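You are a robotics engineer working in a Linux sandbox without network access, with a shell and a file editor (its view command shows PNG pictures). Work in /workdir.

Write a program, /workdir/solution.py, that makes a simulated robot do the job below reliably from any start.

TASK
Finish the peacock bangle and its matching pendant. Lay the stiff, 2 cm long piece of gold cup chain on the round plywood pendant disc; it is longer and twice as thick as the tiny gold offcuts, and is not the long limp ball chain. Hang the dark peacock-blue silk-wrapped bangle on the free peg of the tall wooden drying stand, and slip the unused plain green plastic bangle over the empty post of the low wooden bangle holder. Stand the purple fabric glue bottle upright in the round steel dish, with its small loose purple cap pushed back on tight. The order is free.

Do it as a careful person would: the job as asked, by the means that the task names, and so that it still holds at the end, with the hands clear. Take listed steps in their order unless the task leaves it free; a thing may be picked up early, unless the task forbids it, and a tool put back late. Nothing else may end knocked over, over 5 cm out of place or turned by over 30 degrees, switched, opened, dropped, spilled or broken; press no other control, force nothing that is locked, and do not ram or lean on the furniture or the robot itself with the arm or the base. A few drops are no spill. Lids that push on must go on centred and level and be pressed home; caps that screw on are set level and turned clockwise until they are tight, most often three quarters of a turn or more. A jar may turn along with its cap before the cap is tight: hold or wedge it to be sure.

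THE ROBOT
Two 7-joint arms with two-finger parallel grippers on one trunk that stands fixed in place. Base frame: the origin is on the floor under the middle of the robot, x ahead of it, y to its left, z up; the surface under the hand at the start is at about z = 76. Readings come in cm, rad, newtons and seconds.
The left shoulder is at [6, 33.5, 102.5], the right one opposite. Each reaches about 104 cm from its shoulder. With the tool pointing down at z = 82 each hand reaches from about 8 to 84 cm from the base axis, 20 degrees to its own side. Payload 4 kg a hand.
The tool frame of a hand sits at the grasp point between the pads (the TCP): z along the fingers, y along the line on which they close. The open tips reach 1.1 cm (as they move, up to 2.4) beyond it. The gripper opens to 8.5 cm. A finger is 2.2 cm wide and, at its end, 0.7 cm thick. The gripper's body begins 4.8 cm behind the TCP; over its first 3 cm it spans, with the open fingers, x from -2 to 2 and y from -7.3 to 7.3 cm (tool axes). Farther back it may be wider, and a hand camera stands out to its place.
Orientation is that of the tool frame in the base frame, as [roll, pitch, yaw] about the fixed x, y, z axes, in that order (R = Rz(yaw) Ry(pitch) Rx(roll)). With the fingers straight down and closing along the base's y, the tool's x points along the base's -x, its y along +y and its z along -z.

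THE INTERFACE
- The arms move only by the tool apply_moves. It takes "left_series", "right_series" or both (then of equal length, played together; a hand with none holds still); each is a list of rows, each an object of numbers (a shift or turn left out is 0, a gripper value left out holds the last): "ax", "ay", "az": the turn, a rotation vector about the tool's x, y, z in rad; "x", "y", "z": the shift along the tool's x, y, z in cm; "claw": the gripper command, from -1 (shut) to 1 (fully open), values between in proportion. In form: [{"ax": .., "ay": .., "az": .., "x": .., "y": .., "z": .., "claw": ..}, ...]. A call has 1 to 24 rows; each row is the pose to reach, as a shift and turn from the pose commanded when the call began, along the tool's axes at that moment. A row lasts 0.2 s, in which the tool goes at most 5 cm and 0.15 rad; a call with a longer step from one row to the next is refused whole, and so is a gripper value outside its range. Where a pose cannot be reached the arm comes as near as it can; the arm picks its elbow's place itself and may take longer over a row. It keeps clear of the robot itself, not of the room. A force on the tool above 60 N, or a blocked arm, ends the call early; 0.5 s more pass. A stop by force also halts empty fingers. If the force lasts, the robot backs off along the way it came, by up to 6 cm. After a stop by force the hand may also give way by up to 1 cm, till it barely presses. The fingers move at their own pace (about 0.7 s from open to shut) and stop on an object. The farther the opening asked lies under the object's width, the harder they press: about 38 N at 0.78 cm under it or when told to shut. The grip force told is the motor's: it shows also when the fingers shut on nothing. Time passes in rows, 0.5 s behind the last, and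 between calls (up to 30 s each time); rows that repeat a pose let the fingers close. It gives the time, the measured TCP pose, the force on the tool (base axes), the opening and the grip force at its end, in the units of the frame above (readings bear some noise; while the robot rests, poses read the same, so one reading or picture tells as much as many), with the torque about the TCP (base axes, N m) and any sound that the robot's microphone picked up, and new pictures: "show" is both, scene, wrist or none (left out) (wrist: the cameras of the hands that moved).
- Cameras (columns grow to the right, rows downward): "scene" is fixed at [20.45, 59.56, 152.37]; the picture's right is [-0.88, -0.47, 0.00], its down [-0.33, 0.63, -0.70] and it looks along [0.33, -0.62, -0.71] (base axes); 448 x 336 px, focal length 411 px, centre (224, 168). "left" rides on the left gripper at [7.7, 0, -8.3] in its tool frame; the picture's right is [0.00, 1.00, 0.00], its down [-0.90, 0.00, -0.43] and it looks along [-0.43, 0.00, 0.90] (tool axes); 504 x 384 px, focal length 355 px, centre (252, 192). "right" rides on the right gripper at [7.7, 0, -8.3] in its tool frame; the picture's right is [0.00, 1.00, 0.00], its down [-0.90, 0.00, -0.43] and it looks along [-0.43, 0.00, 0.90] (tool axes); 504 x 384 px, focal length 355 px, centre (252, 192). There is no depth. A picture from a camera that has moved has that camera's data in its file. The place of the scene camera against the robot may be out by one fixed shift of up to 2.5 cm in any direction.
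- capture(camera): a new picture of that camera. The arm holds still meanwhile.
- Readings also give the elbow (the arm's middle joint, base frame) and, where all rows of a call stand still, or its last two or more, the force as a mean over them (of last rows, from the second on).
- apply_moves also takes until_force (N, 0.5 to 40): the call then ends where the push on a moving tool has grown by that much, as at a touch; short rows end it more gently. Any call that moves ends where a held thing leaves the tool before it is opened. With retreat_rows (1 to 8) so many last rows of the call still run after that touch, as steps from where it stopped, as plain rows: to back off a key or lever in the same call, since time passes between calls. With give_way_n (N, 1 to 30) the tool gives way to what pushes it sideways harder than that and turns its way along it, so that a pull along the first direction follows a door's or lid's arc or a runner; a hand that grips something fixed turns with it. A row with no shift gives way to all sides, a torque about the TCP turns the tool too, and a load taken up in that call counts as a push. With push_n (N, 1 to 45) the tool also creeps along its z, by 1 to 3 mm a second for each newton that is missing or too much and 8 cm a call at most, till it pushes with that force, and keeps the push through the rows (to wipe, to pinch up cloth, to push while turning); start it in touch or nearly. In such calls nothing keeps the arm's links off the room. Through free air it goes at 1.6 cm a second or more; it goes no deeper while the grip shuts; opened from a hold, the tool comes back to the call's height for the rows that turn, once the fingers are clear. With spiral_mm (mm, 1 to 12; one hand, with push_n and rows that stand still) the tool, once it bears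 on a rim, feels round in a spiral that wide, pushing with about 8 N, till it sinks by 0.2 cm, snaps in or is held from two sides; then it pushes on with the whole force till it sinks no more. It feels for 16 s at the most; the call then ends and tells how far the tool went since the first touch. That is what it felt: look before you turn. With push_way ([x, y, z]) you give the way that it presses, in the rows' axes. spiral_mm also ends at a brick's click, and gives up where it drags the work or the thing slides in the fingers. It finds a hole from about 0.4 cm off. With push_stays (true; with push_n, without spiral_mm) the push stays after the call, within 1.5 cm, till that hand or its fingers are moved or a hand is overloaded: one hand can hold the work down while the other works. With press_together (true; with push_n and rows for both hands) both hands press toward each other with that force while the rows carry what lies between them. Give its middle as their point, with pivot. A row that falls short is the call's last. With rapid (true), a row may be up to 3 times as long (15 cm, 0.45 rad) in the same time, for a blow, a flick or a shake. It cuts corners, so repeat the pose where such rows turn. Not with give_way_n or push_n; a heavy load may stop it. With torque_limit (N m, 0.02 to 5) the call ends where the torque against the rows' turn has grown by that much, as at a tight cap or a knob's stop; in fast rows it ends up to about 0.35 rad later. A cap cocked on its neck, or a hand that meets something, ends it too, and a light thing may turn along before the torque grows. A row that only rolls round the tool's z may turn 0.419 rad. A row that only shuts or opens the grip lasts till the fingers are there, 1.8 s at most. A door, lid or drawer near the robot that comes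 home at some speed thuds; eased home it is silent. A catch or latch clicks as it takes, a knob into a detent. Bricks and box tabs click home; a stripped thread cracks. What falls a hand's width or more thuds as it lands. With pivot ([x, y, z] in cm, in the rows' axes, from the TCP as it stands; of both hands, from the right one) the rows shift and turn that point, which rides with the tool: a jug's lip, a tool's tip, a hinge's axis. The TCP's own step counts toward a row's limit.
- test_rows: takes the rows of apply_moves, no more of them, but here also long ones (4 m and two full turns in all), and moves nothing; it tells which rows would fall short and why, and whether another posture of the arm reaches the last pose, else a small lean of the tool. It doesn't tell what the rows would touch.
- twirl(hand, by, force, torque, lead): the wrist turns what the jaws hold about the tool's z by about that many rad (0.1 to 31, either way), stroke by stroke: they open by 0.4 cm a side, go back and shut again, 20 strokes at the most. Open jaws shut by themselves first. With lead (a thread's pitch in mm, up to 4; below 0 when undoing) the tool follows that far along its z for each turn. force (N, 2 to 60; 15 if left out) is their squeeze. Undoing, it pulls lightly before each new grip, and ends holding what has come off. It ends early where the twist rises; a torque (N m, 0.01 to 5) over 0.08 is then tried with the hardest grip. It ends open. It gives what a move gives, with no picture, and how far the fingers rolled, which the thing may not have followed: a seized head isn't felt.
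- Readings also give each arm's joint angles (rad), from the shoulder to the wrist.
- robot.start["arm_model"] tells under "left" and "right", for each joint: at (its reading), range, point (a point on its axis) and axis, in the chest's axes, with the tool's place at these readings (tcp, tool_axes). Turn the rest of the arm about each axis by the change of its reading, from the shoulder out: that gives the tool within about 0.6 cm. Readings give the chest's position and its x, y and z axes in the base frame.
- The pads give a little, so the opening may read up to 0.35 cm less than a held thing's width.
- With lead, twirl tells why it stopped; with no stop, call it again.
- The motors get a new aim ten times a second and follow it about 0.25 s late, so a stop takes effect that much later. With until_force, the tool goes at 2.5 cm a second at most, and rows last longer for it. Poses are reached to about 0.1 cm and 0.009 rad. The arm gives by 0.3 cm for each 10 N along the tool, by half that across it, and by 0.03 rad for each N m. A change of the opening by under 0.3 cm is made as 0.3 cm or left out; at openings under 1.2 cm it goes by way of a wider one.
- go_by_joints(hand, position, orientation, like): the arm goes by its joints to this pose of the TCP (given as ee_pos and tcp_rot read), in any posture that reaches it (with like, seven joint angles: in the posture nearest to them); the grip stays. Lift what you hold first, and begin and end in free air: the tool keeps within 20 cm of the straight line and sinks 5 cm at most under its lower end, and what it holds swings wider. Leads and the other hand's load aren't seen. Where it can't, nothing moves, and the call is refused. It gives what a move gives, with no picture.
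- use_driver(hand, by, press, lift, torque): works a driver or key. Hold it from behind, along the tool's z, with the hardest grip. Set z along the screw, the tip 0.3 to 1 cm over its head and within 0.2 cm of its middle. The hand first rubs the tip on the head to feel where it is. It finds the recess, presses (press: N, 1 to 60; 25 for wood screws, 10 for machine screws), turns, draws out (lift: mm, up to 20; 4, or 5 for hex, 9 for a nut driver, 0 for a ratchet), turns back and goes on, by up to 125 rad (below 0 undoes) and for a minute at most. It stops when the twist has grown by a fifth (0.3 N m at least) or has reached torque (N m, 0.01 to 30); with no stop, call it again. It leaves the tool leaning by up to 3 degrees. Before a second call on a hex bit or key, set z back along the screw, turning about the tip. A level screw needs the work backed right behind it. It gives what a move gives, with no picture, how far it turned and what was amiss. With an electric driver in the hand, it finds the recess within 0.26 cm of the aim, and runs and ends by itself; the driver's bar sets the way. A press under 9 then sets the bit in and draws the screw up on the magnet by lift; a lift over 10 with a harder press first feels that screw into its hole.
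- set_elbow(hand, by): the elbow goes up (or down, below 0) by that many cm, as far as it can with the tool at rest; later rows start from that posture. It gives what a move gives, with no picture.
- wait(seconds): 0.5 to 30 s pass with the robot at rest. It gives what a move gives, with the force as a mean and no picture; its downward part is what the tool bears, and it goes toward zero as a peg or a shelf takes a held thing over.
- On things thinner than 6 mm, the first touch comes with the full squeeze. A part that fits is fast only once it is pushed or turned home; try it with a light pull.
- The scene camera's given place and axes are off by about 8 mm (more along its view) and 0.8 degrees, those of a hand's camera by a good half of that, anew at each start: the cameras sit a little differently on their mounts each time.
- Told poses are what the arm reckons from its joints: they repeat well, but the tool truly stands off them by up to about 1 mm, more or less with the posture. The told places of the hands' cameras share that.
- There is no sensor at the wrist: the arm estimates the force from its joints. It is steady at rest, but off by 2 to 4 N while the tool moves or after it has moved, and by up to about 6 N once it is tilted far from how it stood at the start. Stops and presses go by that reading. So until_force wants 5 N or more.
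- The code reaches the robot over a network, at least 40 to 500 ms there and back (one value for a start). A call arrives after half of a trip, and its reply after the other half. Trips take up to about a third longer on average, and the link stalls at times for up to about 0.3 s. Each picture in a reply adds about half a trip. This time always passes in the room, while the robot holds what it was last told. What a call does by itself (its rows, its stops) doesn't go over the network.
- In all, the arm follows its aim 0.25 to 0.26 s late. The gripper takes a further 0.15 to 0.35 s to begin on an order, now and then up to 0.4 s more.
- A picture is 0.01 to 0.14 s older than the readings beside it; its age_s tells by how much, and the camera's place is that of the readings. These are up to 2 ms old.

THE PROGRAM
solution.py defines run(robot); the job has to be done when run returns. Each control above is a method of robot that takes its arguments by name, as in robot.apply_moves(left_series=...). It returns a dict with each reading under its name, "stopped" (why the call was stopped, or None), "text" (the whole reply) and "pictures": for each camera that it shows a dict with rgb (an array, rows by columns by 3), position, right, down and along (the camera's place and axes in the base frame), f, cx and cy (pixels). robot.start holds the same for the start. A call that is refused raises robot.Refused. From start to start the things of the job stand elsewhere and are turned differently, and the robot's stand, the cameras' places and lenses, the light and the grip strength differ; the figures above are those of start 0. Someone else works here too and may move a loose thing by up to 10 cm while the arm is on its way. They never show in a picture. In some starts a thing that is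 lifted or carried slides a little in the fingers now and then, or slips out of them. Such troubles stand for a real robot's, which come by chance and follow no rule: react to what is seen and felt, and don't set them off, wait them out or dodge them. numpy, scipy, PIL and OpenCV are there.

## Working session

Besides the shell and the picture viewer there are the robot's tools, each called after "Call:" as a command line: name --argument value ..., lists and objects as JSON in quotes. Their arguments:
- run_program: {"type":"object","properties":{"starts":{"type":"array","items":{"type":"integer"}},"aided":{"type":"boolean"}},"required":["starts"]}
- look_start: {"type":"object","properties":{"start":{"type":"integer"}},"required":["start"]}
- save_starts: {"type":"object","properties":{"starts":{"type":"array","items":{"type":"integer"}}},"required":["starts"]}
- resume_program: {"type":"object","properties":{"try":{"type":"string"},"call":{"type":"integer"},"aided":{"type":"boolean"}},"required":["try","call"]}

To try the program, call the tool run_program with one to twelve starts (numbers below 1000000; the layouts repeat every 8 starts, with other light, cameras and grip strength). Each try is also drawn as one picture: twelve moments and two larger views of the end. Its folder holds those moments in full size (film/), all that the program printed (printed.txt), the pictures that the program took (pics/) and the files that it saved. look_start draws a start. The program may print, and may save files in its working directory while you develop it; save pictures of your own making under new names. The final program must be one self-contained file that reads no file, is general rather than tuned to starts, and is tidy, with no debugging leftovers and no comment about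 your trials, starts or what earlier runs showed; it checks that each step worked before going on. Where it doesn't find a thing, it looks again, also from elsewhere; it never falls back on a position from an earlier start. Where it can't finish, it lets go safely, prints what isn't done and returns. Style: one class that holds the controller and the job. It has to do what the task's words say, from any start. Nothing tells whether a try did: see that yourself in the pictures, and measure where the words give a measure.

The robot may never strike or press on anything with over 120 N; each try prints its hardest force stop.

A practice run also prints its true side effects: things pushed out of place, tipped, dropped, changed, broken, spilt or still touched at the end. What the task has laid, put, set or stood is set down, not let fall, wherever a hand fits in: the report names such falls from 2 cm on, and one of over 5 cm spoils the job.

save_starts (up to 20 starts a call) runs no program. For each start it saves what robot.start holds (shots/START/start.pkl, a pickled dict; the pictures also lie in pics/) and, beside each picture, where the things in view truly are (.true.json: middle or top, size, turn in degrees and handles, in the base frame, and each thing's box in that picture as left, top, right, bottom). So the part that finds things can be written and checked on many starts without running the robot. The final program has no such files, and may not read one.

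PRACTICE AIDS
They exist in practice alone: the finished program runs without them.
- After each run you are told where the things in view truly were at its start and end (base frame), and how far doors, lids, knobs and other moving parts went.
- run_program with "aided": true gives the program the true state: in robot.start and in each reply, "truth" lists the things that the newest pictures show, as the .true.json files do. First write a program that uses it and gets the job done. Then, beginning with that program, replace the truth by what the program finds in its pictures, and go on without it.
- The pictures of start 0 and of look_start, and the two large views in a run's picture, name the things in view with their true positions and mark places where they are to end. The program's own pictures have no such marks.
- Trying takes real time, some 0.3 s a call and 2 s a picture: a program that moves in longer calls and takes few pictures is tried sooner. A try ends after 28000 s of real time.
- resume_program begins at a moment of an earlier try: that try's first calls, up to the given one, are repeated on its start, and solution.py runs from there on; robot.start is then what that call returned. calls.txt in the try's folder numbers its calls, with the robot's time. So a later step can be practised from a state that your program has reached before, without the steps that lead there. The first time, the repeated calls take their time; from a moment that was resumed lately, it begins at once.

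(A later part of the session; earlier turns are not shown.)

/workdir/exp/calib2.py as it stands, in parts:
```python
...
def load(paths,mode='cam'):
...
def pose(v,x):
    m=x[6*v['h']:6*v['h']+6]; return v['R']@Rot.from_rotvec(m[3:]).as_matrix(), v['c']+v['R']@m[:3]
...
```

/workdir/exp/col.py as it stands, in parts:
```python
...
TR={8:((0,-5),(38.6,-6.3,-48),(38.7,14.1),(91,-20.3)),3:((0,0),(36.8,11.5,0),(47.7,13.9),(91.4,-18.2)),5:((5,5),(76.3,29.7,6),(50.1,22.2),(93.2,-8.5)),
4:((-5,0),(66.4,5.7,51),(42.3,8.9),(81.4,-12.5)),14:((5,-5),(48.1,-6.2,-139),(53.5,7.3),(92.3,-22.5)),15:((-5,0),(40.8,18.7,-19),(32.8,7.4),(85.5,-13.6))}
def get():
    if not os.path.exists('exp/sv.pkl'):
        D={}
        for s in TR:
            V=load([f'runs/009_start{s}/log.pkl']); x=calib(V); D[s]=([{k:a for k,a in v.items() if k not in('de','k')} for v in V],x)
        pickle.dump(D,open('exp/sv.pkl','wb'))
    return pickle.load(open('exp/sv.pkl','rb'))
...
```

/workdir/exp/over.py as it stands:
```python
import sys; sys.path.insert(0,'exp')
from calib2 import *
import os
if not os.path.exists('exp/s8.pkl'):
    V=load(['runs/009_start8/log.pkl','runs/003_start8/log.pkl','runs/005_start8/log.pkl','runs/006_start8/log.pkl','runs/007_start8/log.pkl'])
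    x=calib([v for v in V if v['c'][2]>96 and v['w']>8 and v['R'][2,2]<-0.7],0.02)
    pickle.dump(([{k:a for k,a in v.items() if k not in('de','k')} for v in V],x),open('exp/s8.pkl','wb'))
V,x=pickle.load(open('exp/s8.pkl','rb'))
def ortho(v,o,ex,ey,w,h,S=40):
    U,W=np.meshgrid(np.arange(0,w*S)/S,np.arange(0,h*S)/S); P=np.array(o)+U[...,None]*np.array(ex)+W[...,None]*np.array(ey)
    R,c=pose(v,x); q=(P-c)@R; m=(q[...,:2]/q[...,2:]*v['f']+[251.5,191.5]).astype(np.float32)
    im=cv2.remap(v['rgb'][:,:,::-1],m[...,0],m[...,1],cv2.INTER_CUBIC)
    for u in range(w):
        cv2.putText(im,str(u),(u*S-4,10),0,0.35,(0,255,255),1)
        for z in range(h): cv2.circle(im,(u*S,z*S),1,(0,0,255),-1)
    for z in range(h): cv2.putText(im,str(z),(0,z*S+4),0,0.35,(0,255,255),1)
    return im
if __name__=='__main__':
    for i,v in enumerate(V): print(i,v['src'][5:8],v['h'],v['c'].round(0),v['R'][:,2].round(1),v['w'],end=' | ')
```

View /workdir/view/a.png

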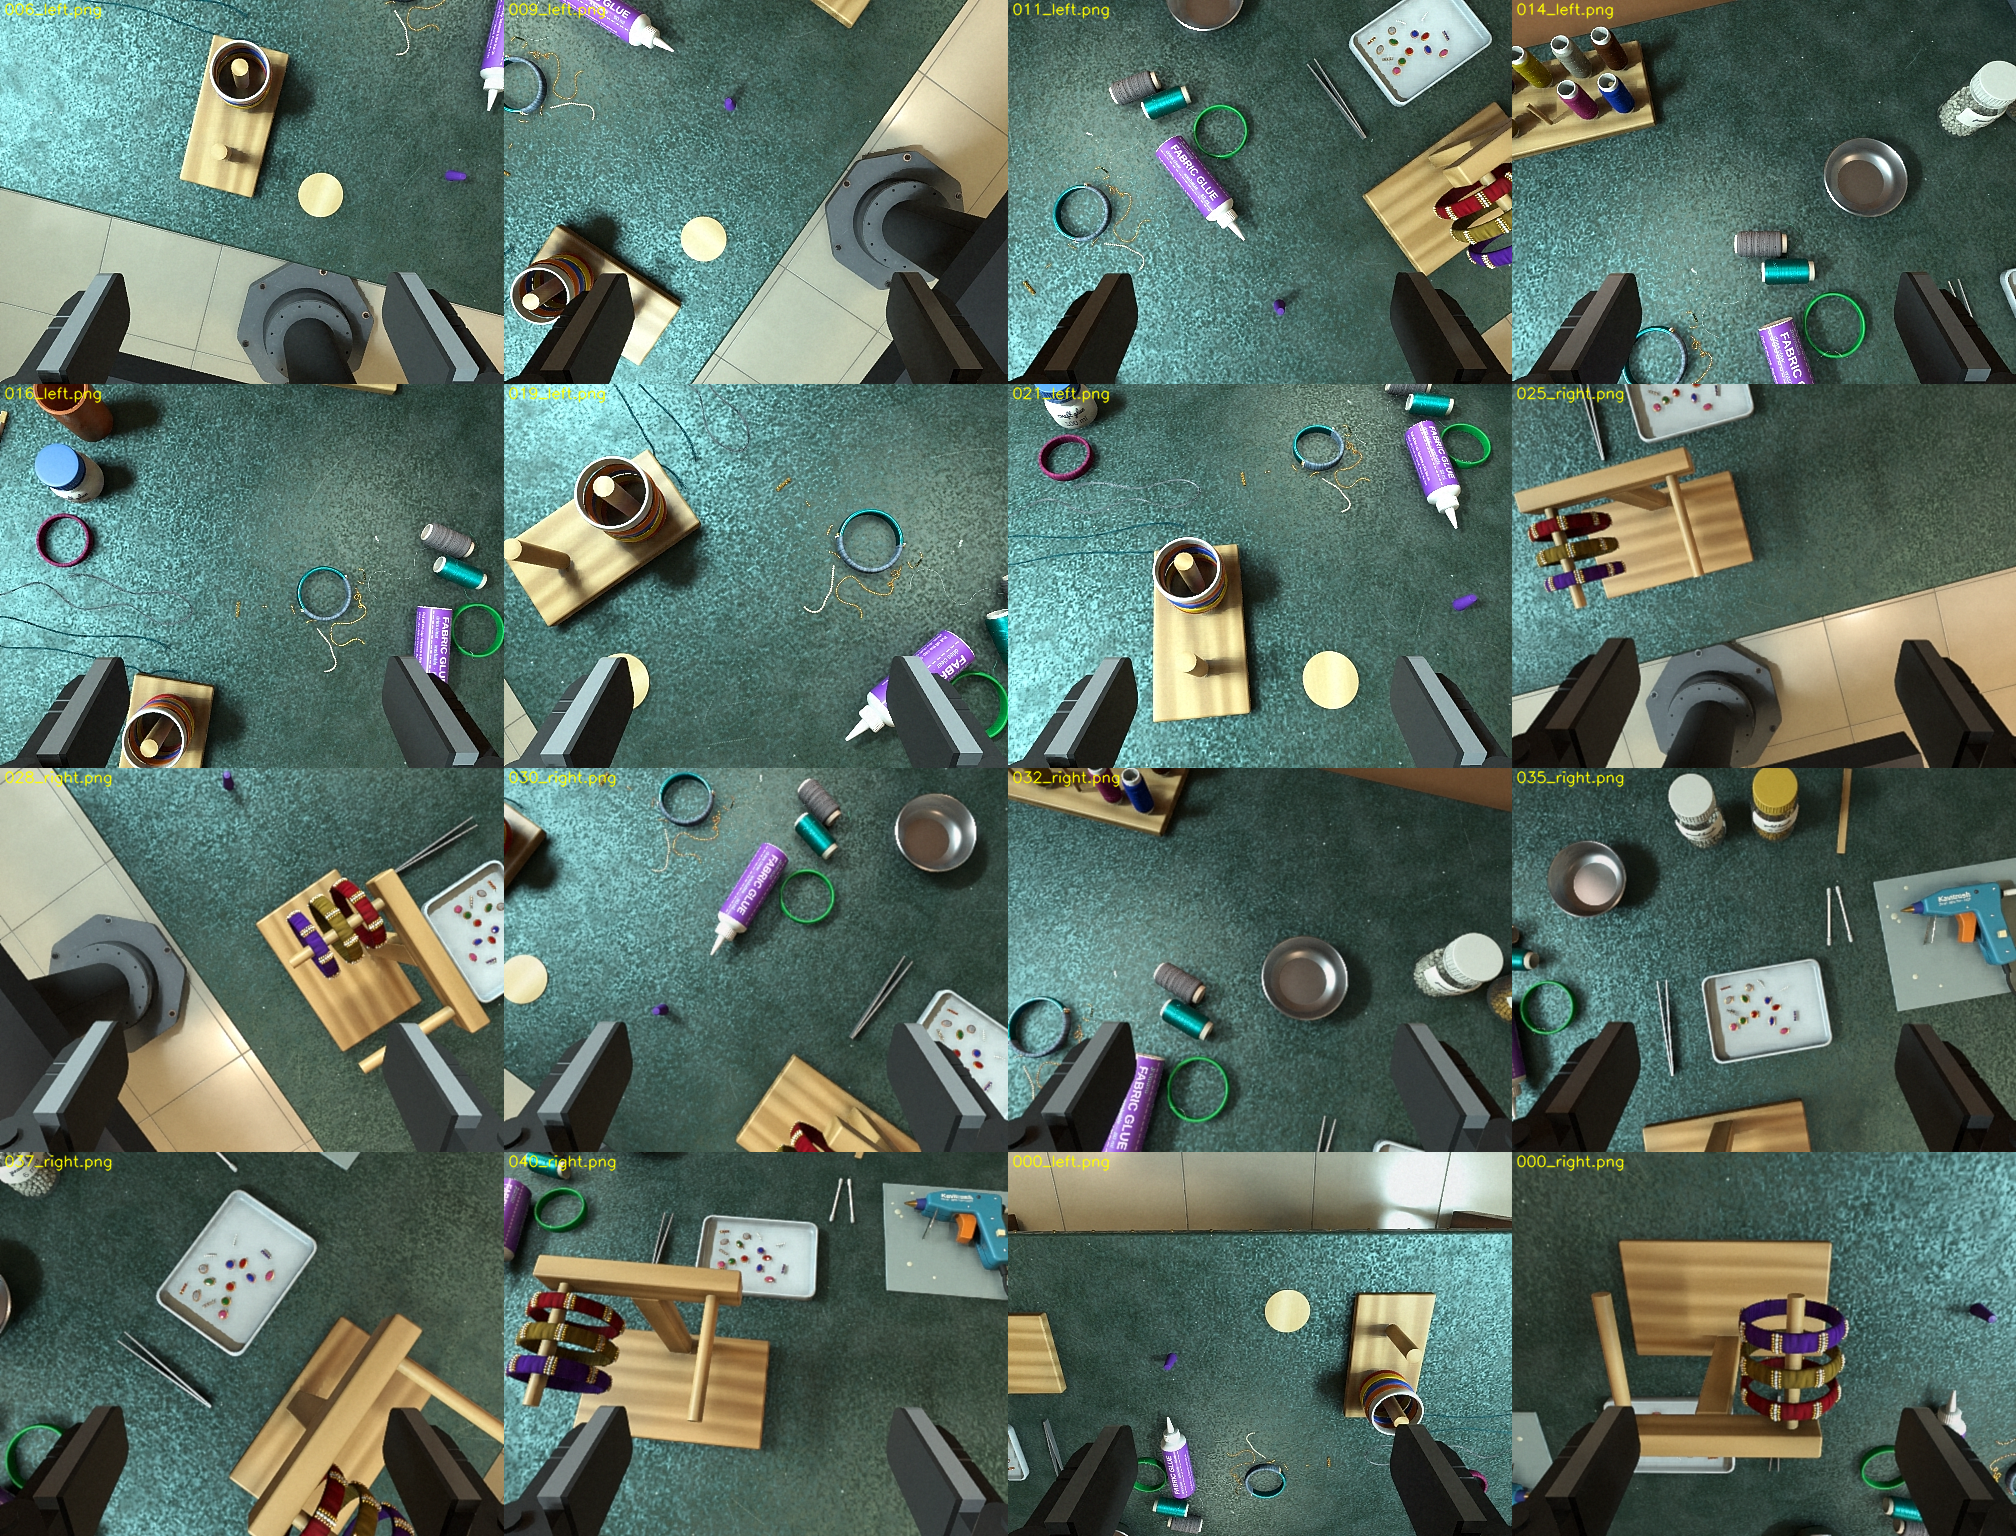

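```bash
cd /workdir; python3 - <<'E'
import json,glob
for s in range(8):
    T={}
    for f in sum([glob.glob(f'shots/{k}/pics/*.true.json') for k in (s,s+8,s+16)],[]):
        for t in json.load(open(f))['things']:
            if t['name'] in('beaded silk bangle',): continue
            if t['name']=='plastic bangle' and t['centre'][2]>77: continue
            T[t['name']]=(*t.get('centre',t.get('top'))[:2],t.get('yaw'))
    print(s,{k[:11]:v for k,v in T.items() if k[:6] in('gold c','plywoo','peacoc','steel ','drying','glue c','front ','fabric')})
E
python3 - <<'E'
import pickle,numpy as np
np.set_printoptions(precision=2,suppress=True,linewidth=160)
S=pickle.load(open('/workdir/shots/0/start.pkl','rb'))
print({k:v for k,v in S.items() if k not in('pictures','arm_model','text')}.keys())
print(S['arm_model']['left']); print(S['arm_model'].keys())
for s in range(0,20):
    S=pickle.load(open(f'/workdir/shots/{s}/start.pkl','rb'))
    print(s,S['left_ee_pos'],S['right_ee_pos'],S['chest position'],S['chest axes'][0],round(S['pictures']['left']['f']),round(S['pictures']['right']['f']))
E
```

```text
0 {'gold cup ch': (38.6, -6.3, -48.0), 'plywood pen': (38.7, 14.1, 116.0), 'peacock sil': (75.1, 9.2, -90.0), 'drying peg': (50.0, -35.5, -90.0), 'front bangl': (47.4, 26.0, -90.0), 'fabric glue': (68.2, -4.7, 94.0), 'steel dish': (91.0, -20.3, 58.0), 'drying stan': (51.0, -30.0, -90.0), 'glue cap': (52.0, -4.0, -90.0)}
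1 {'gold cup ch': (68.7, 22.1, 163.0), 'plywood pen': (45.3, 21.4, -78.0), 'peacock sil': (75.1, 19.2, -90.0), 'drying peg': (50.0, -25.5, -90.0), 'front bangl': (47.4, 36.0, -90.0), 'fabric glue': (68.2, 5.3, 94.0), 'steel dish': (87.7, -12.9, 57.0), 'drying stan': (51.0, -20.0, -90.0), 'glue cap': (52.0, 6.0, -90.0)}
2 {'gold cup ch': (47.8, -2.8, 99.0), 'plywood pen': (45.4, 12.5, -112.0), 'peacock sil': (80.1, 14.2, -90.0), 'drying peg': (55.0, -30.5, -90.0), 'front bangl': (52.4, 31.0, -90.0), 'fabric glue': (73.2, 0.3, 94.0), 'steel dish': (96.0, -11.2, 163.0), 'drying stan': (56.0, -25.0, -90.0), 'glue cap': (57.0, 1.0, -90.0)}
3 {'plywood pen': (47.7, 13.9, 152.0), 'peacock sil': (75.1, 14.2, -90.0), 'drying peg': (50.0, -30.5, -90.0), 'front bangl': (47.4, 31.0, -90.0), 'fabric glue': (68.2, 0.3, 94.0), 'steel dish': (91.4, -18.2, 161.0), 'gold cup ch': (36.8, 11.5, 170.0), 'drying stan': (51.0, -25.0, -90.0), 'glue cap': (52.0, 1.0, -90.0)}
4 {'gold cup ch': (66.4, 5.7, 51.0), 'plywood pen': (42.3, 8.9, -38.0), 'peacock sil': (70.1, 14.2, -90.0), 'drying peg': (45.0, -30.5, -90.0), 'front bangl': (42.4, 31.0, -90.0), 'fabric glue': (63.2, 0.3, 94.0), 'steel dish': (81.4, -12.5, -84.0), 'drying stan': (46.0, -25.0, -90.0), 'glue cap': (47.0, 1.0, -90.0)}
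5 {'plywood pen': (50.1, 22.2, -3.0), 'peacock sil': (80.1, 19.2, -90.0), 'drying peg': (55.0, -25.5, -90.0), 'front bangl': (52.4, 36.0, -90.0), 'fabric glue': (73.2, 5.3, 94.0), 'steel dish': (93.2, -8.5, -83.0), 'drying stan': (56.0, -20.0, -90.0), 'glue cap': (57.0, 6.0, -90.0)}
6 {'gold cup ch': (48.1, -6.2, -139.0), 'plywood pen': (53.5, 7.3, -8.0), 'peacock sil': (80.1, 9.2, -90.0), 'drying peg': (55.0, -35.5, -90.0), 'front bangl': (52.4, 26.0, -90.0), 'fabric glue': (73.2, -4.7, 94.0), 'steel dish': (92.3, -22.5, -47.0), 'drying stan': (56.0, -30.0, -90.0), 'glue cap': (57.0, -4.0, -90.0)}
7 {'gold cup ch': (40.8, 18.7, -19.0), 'plywood pen': (32.8, 7.4, 166.0), 'peacock sil': (70.1, 14.2, -90.0), 'drying peg': (45.0, -30.5, -90.0), 'front bangl': (42.4, 31.0, -90.0), 'fabric glue': (63.2, 0.3, 94.0), 'steel dish': (85.5, -13.6, -102.0), 'drying stan': (46.0, -25.0, -90.0), 'glue cap': (47.0, 1.0, -90.0)}
dict_keys(['stopped', 'time_s', 'left_ee_pos', 'left_tcp_rot', 'left_ft_force', 'left_wrist_torque', 'left_opening', 'left_grasp_force', 'left_joint angles', 'left_elbow', 'right_ee_pos', 'right_tcp_rot', 'right_ft_force', 'right_wrist_torque', 'right_opening', 'right_grasp_force', 'right_joint angles', 'right_elbow', 'chest position', 'chest axes'])
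{'at': [0.07732, 0.2988, -0.54262, 1.29922, 0.14992, 1.58511, 2.54731], 'range': [[-3.05433, 3.05433], [-2.19911, 2.19911], [-3.05433, 3.05433], [0.03491, 2.53073], [-3.05433, 3.05433], [-2.04204, 2.04204], [-3.05433, 3.05433]], 'point': [[6.0, 33.0, -12.84], [6.04, 33.54, 0.0], [12.26, 33.69, 20.11], [18.08, 32.69, 40.31], [34.95, 20.44, 40.69], [43.69, 14.46, 40.83], [43.64, 14.41, 24.09]], 'axis': [[0.0, 0.0, -1.0], [0.0773, 0.997, 0.0], [0.2934, -0.0228, 0.9557], [0.5583, 0.8156, -0.152], [0.8263, -0.5631, 0.0136], [0.5631, 0.8264, -0.0027], [-0.0022, -0.0018, -1.0]], 'slides': [False, False, False, False, False, False, False], 'tcp': [43.61, 14.39, 9.88], 'tool_axes': [[-1.0, 0.0039, 0.0022], [0.0039, 1.0, -0.0018], [-0.0022, -0.0018, -1.0]]}
dict_keys(['left', 'right'])
0 [43.63, 14.4, 112.38] [41.47, -19.88, 112.33] [0.0, 0.01, 102.46] [1.0, -0.0002, 0.0] 355 355
1 [49.39, 22.58, 106.62] [49.87, -21.64, 103.6] [-0.01, 0.01, 102.48] [1.0, -0.0002, 0.0] 355 355
2 [43.61, 14.58, 111.86] [48.42, -24.69, 105.0] [0.02, -0.0, 102.48] [1.0, -0.0002, 0.0] 355 355
3 [49.55, 22.39, 102.89] [41.81, -19.26, 111.56] [0.01, -0.02, 102.49] [1.0, 0.0, 0.0] 355 355
4 [50.64, 19.88, 104.36] [43.32, -15.4, 112.3] [0.02, -0.01, 102.48] [1.0, -0.0002, 0.0] 355 355
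5 [41.98, 18.81, 112.74] [51.92, -16.23, 103.22] [0.01, -0.01, 102.48] [1.0, -0.0002, 0.0] 355 355
6 [45.11, 8.88, 102.76] [49.71, -22.01, 102.73] [-0.02, 0.0, 102.48] [1.0, -0.0002, 0.0] 355 355
7 [41.82, 19.32, 110.73] [40.85, -21.2, 110.04] [-0.0, -0.01, 102.49] [1.0, -0.0002, 0.0] 355 355
8 [45.2, 8.7, 102.86] [42.09, -18.44, 111.75] [0.0, -0.0, 102.49] [1.0, 0.0, 0.0] 355 355
9 [42.04, 18.62, 112.09] [43.74, -14.08, 106.5] [0.0, -0.01, 102.49] [1.0, 0.0, 0.0] 355 355
10 [43.16, 16.02, 110.91] [47.33, -26.82, 107.8] [-0.02, -0.01, 102.48] [1.0, -0.0002, 0.0] 355 355
11 [43.28, 15.31, 107.48] [43.36, -15.15, 107.51] [0.01, -0.0, 102.48] [1.0, 0.0, 0.0] 355 355
12 [44.01, 13.36, 111.24] [43.52, -14.75, 104.78] [0.01, 0.01, 102.47] [1.0, 0.0, 0.0] 355 355
13 [28.9, 59.11, 108.61] [50.89, -19.07, 103.91] [0.01, 0.01, 102.48] [1.0, -0.0002, 0.0] 355 355
14 [44.65, 11.02, 110.15] [44.82, -30.76, 107.57] [0.0, -0.0, 102.47] [1.0, -0.0002, 0.0] 355 355
15 [43.1, 15.96, 111.29] [43.21, -15.7, 106.8] [-0.0, 0.01, 102.46] [1.0, 0.0, 0.0] 355 355
16 [44.08, 13.1, 109.19] [48.86, -23.86, 103.15] [0.02, 0.01, 102.47] [1.0, -0.0002, 0.0] 355 355
17 [47.7, 25.99, 106.25] [42.03, -18.66, 112.46] [-0.01, 0.0, 102.47] [1.0, -0.0002, 0.0] 355 355
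18 [44.23, 12.61, 106.06] [42.16, -18.43, 110.68] [-0.0, -0.02, 102.46] [1.0, -0.0002, 0.0] 355 355
19 [42.82, 16.77, 108.5] [42.8, -16.73, 112.05] [0.0, -0.01, 102.48] [1.0, -0.0002, 0.0] 355 355
```

```bash
cd /workdir
python3 - <<'E'
import sys; sys.path.insert(0,'exp')
from over import *
idx=[20,22,24,28,29,33,36,40,46,50,57,60,63,67,73,75]
ims=[]
for i in idx:
    im=V[i]['rgb'][:,:,::-1].copy(); cv2.putText(im,str(i)+' w%.1f'%V[i]['w'],(5,20),0,0.7,(0,255,255),2); ims.append(im)
cv2.imwrite('view/a.png',np.vstack([np.hstack(ims[i:i+4]) for i in range(0,16,4)]))
E
```

```text
(no output)
```

View /workdir/view/a.png

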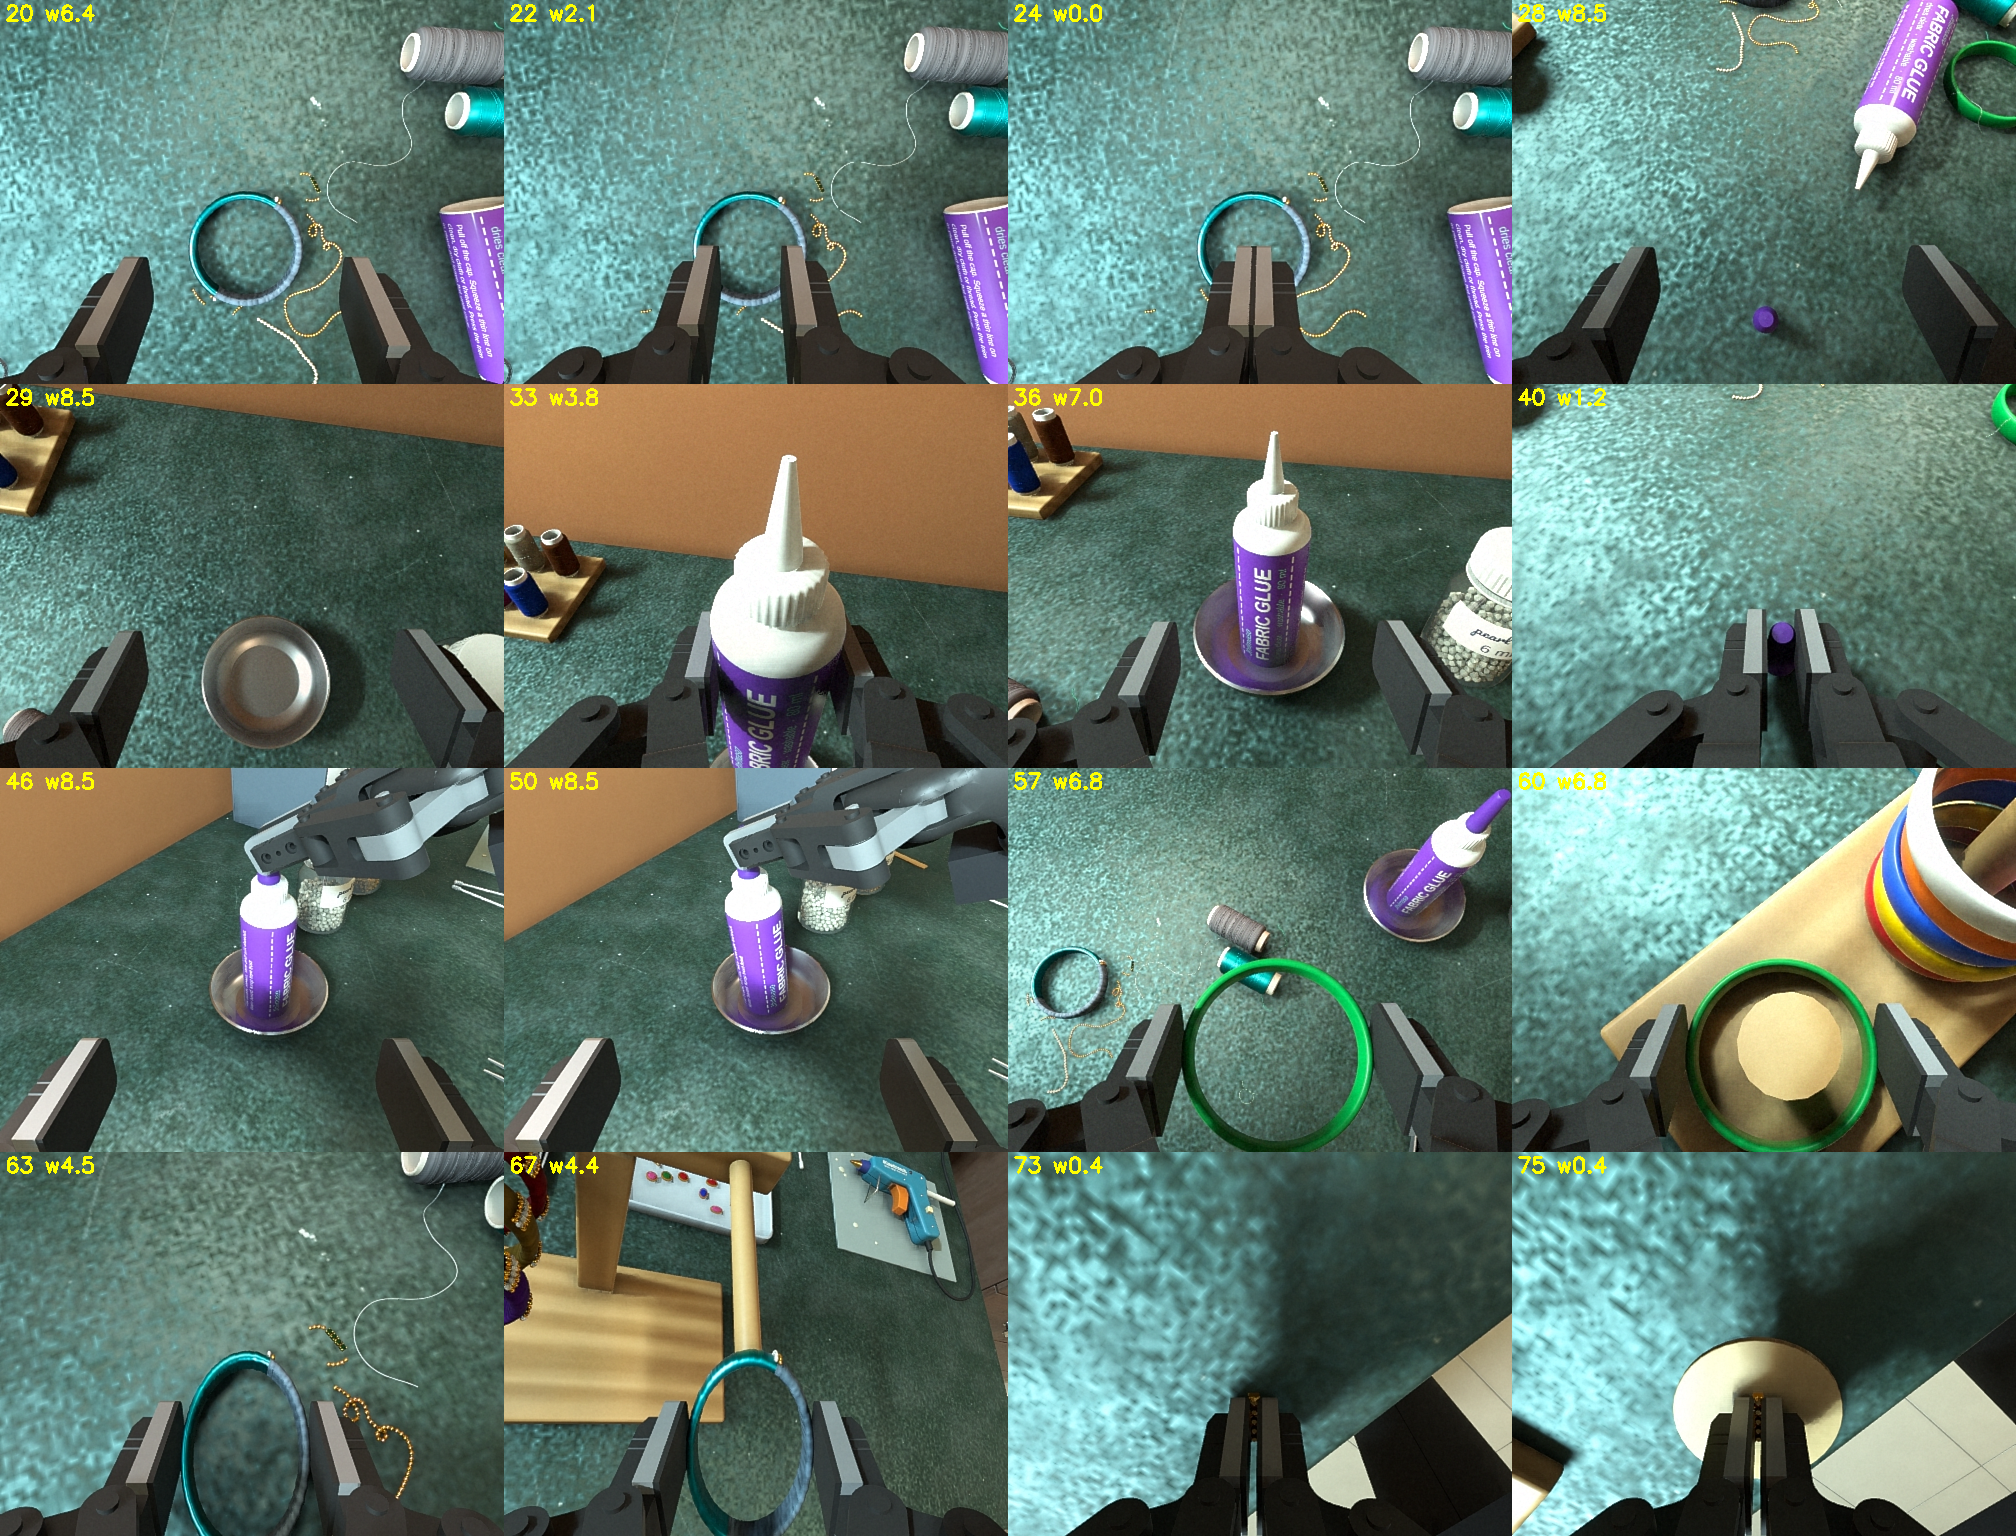

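```bash
cd /workdir; cat > exp/cue1.py <<'E'
import sys,pickle,numpy as np,cv2
def ramp(v,a,b): return np.clip((v-a)/(b-a),0,1)
def table_colour(pics):
    px=np.concatenate([cv2.blur(p,(5,5))[::6,::6].reshape(-1,3) for p in pics]).astype(np.float32)+1
    px=px[(px[:,1]>1.12*px[:,0])&(px[:,1]>40)&(px[:,1]<130)]
    return np.array([0.66,1,0.92])/np.median(px/px[:,1:2],axis=0)
def cues(rgb,gain):
    im=cv2.GaussianBlur(rgb.astype(np.float32),(0,0),0.7)*gain.astype(np.float32)
    l=np.log(im+6); u=l[...,0]-l[...,1]; w=l[...,2]-l[...,1]; g=im[...,1]
    C={}
    C['purple']=ramp(w,0.2,0.45)*ramp(u,-0.1,0.05)*ramp(w-u,-0.1,0.1)
    C['green']=ramp(-u,0.5,0.75)*ramp(-w,0.18,0.32)
    teal=ramp(-u,0.55,0.75)*ramp(w,-0.2,-0.1)
    slate=ramp(w,0.02,0.09)*ramp(-u,0.05,0.15)
    C['peacock']=np.maximum(teal,slate)*ramp(-w,-0.4,-0.3)
    C['gold']=ramp(-w,0.15,0.3)*ramp(u,-0.28,-0.12)
    C['white']=ramp(im.min(axis=2),70,120)*ramp(u,-0.28,-0.18)*ramp(w,-0.3,-0.2)*ramp(-w,-0.3,-0.15)
    C['thing']=np.maximum.reduce([ramp(u,-0.28,-0.16),ramp(w,0.08,0.2),ramp(-w,0.25,0.35),ramp(-u,0.65,0.85)])
    return C
if __name__=='__main__':
    V,x=pickle.load(open('exp/s8.pkl','rb'))
    D=pickle.load(open('exp/sv.pkl','rb'))
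    L=[(V,20),(V,36),(V,40),(V,63),(V,67),(D[5][0],7),(D[14][0],4),(D[3][0],13)]
    rows=[]
    for VV,i in L:
        v=VV[i]; gain=table_colour([a['rgb'] for a in VV[:16] if a['h']==v['h']]); C=cues(v['rgb'],gain)
        a=(np.dstack([C['purple']+C['peacock'],C['green']+C['peacock'],C['purple']])*255).clip(0,255).astype(np.uint8)
        b=(np.dstack([C['white'],np.maximum(C['white'],.5*C['gold']),np.maximum(C['white'],C['gold'])])*255).astype(np.uint8)
        c=(np.dstack([C['thing']]*3)*255).astype(np.uint8)
        rows.append(np.hstack([v['rgb'][...,::-1],a,b,c]))
    cv2.imwrite('view/a.png',np.vstack(rows[:4])); cv2.imwrite('view/b.png',np.vstack(rows[4:]))
E
python3 exp/cue1.py
```

```text
(no output)
```

View /workdir/view/a.png

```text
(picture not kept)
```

View /workdir/view/b.png

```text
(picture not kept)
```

```bash
cd /workdir; cat > exp/chain1.py <<'E'
import sys; sys.path.insert(0,'exp')
from col import *
from cue1 import table_colour, ramp
D=get()
def plan(v,x,img,cx,cy,hw,S,z=76.2):
    U,W=np.meshgrid(np.arange(-hw*S,hw*S)/S,np.arange(-hw*S,hw*S)/S); P=np.dstack([cx-W,cy-U,np.full(U.shape,z+x[12])])
    R,c=pose(v,x); q=(P-c)@R; m=(q[...,:2]/q[...,2:]*v['f']+[251.5,191.5]).astype(np.float32)
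    ok=((m[...,0]>0)&(m[...,0]<503)&(m[...,1]>0)&(m[...,1]<383)&((m[...,1]<235)|(abs(m[...,0]-252)<112))).astype(np.float32)
    return cv2.remap(img,m[...,0],m[...,1],cv2.INTER_CUBIC),ok
rows=[]
for s,(V,x) in D.items():
    (dx,dy),ch,_,_=TR[s]; row=[]
    for (cx,cy,hw) in ((ch[0],ch[1],2),(73+dx,12+dy,8)):
        S=16; acc=0;acc2=0;n=0
        for v in V:
            gain=table_colour([a['rgb'] for a in V if a['h']==v['h']]); im=v['rgb'].astype(np.float32)*gain.astype(np.float32)
            p,ok=plan(v,x,im,cx,cy,hw,S); acc=acc+p*ok[...,None]; n=n+ok
            ex=(im[...,0]-0.8*im[...,2])/(cv2.GaussianBlur(im[...,1],(0,0),6)+20)
            p,ok=plan(v,x,ramp(ex,0.05,0.55),cx,cy,hw,S); acc2=acc2+p*ok
        a=(acc/np.maximum(n,1)[...,None])[...,::-1].clip(0,255); b=np.dstack([acc2/np.maximum(n,1)*255]*3).clip(0,255)
        if hw==2: row.append(np.vstack([a,b,np.zeros((128,64,3))]))
        else: row+= [a,b]
    rows.append(np.hstack(row))
cv2.imwrite('view/a.png',np.vstack([np.hstack(rows[:3]),np.hstack(rows[3:])]).astype(np.uint8))
V,x=pickle.load(open('exp/s8.pkl','rb'))
cv2.imwrite('view/b.png',np.hstack([V[i]['rgb'][100:,100:400,::-1] for i in (71,72,76)]))
E
python3 exp/chain1.py
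```

```text
(no output)
```

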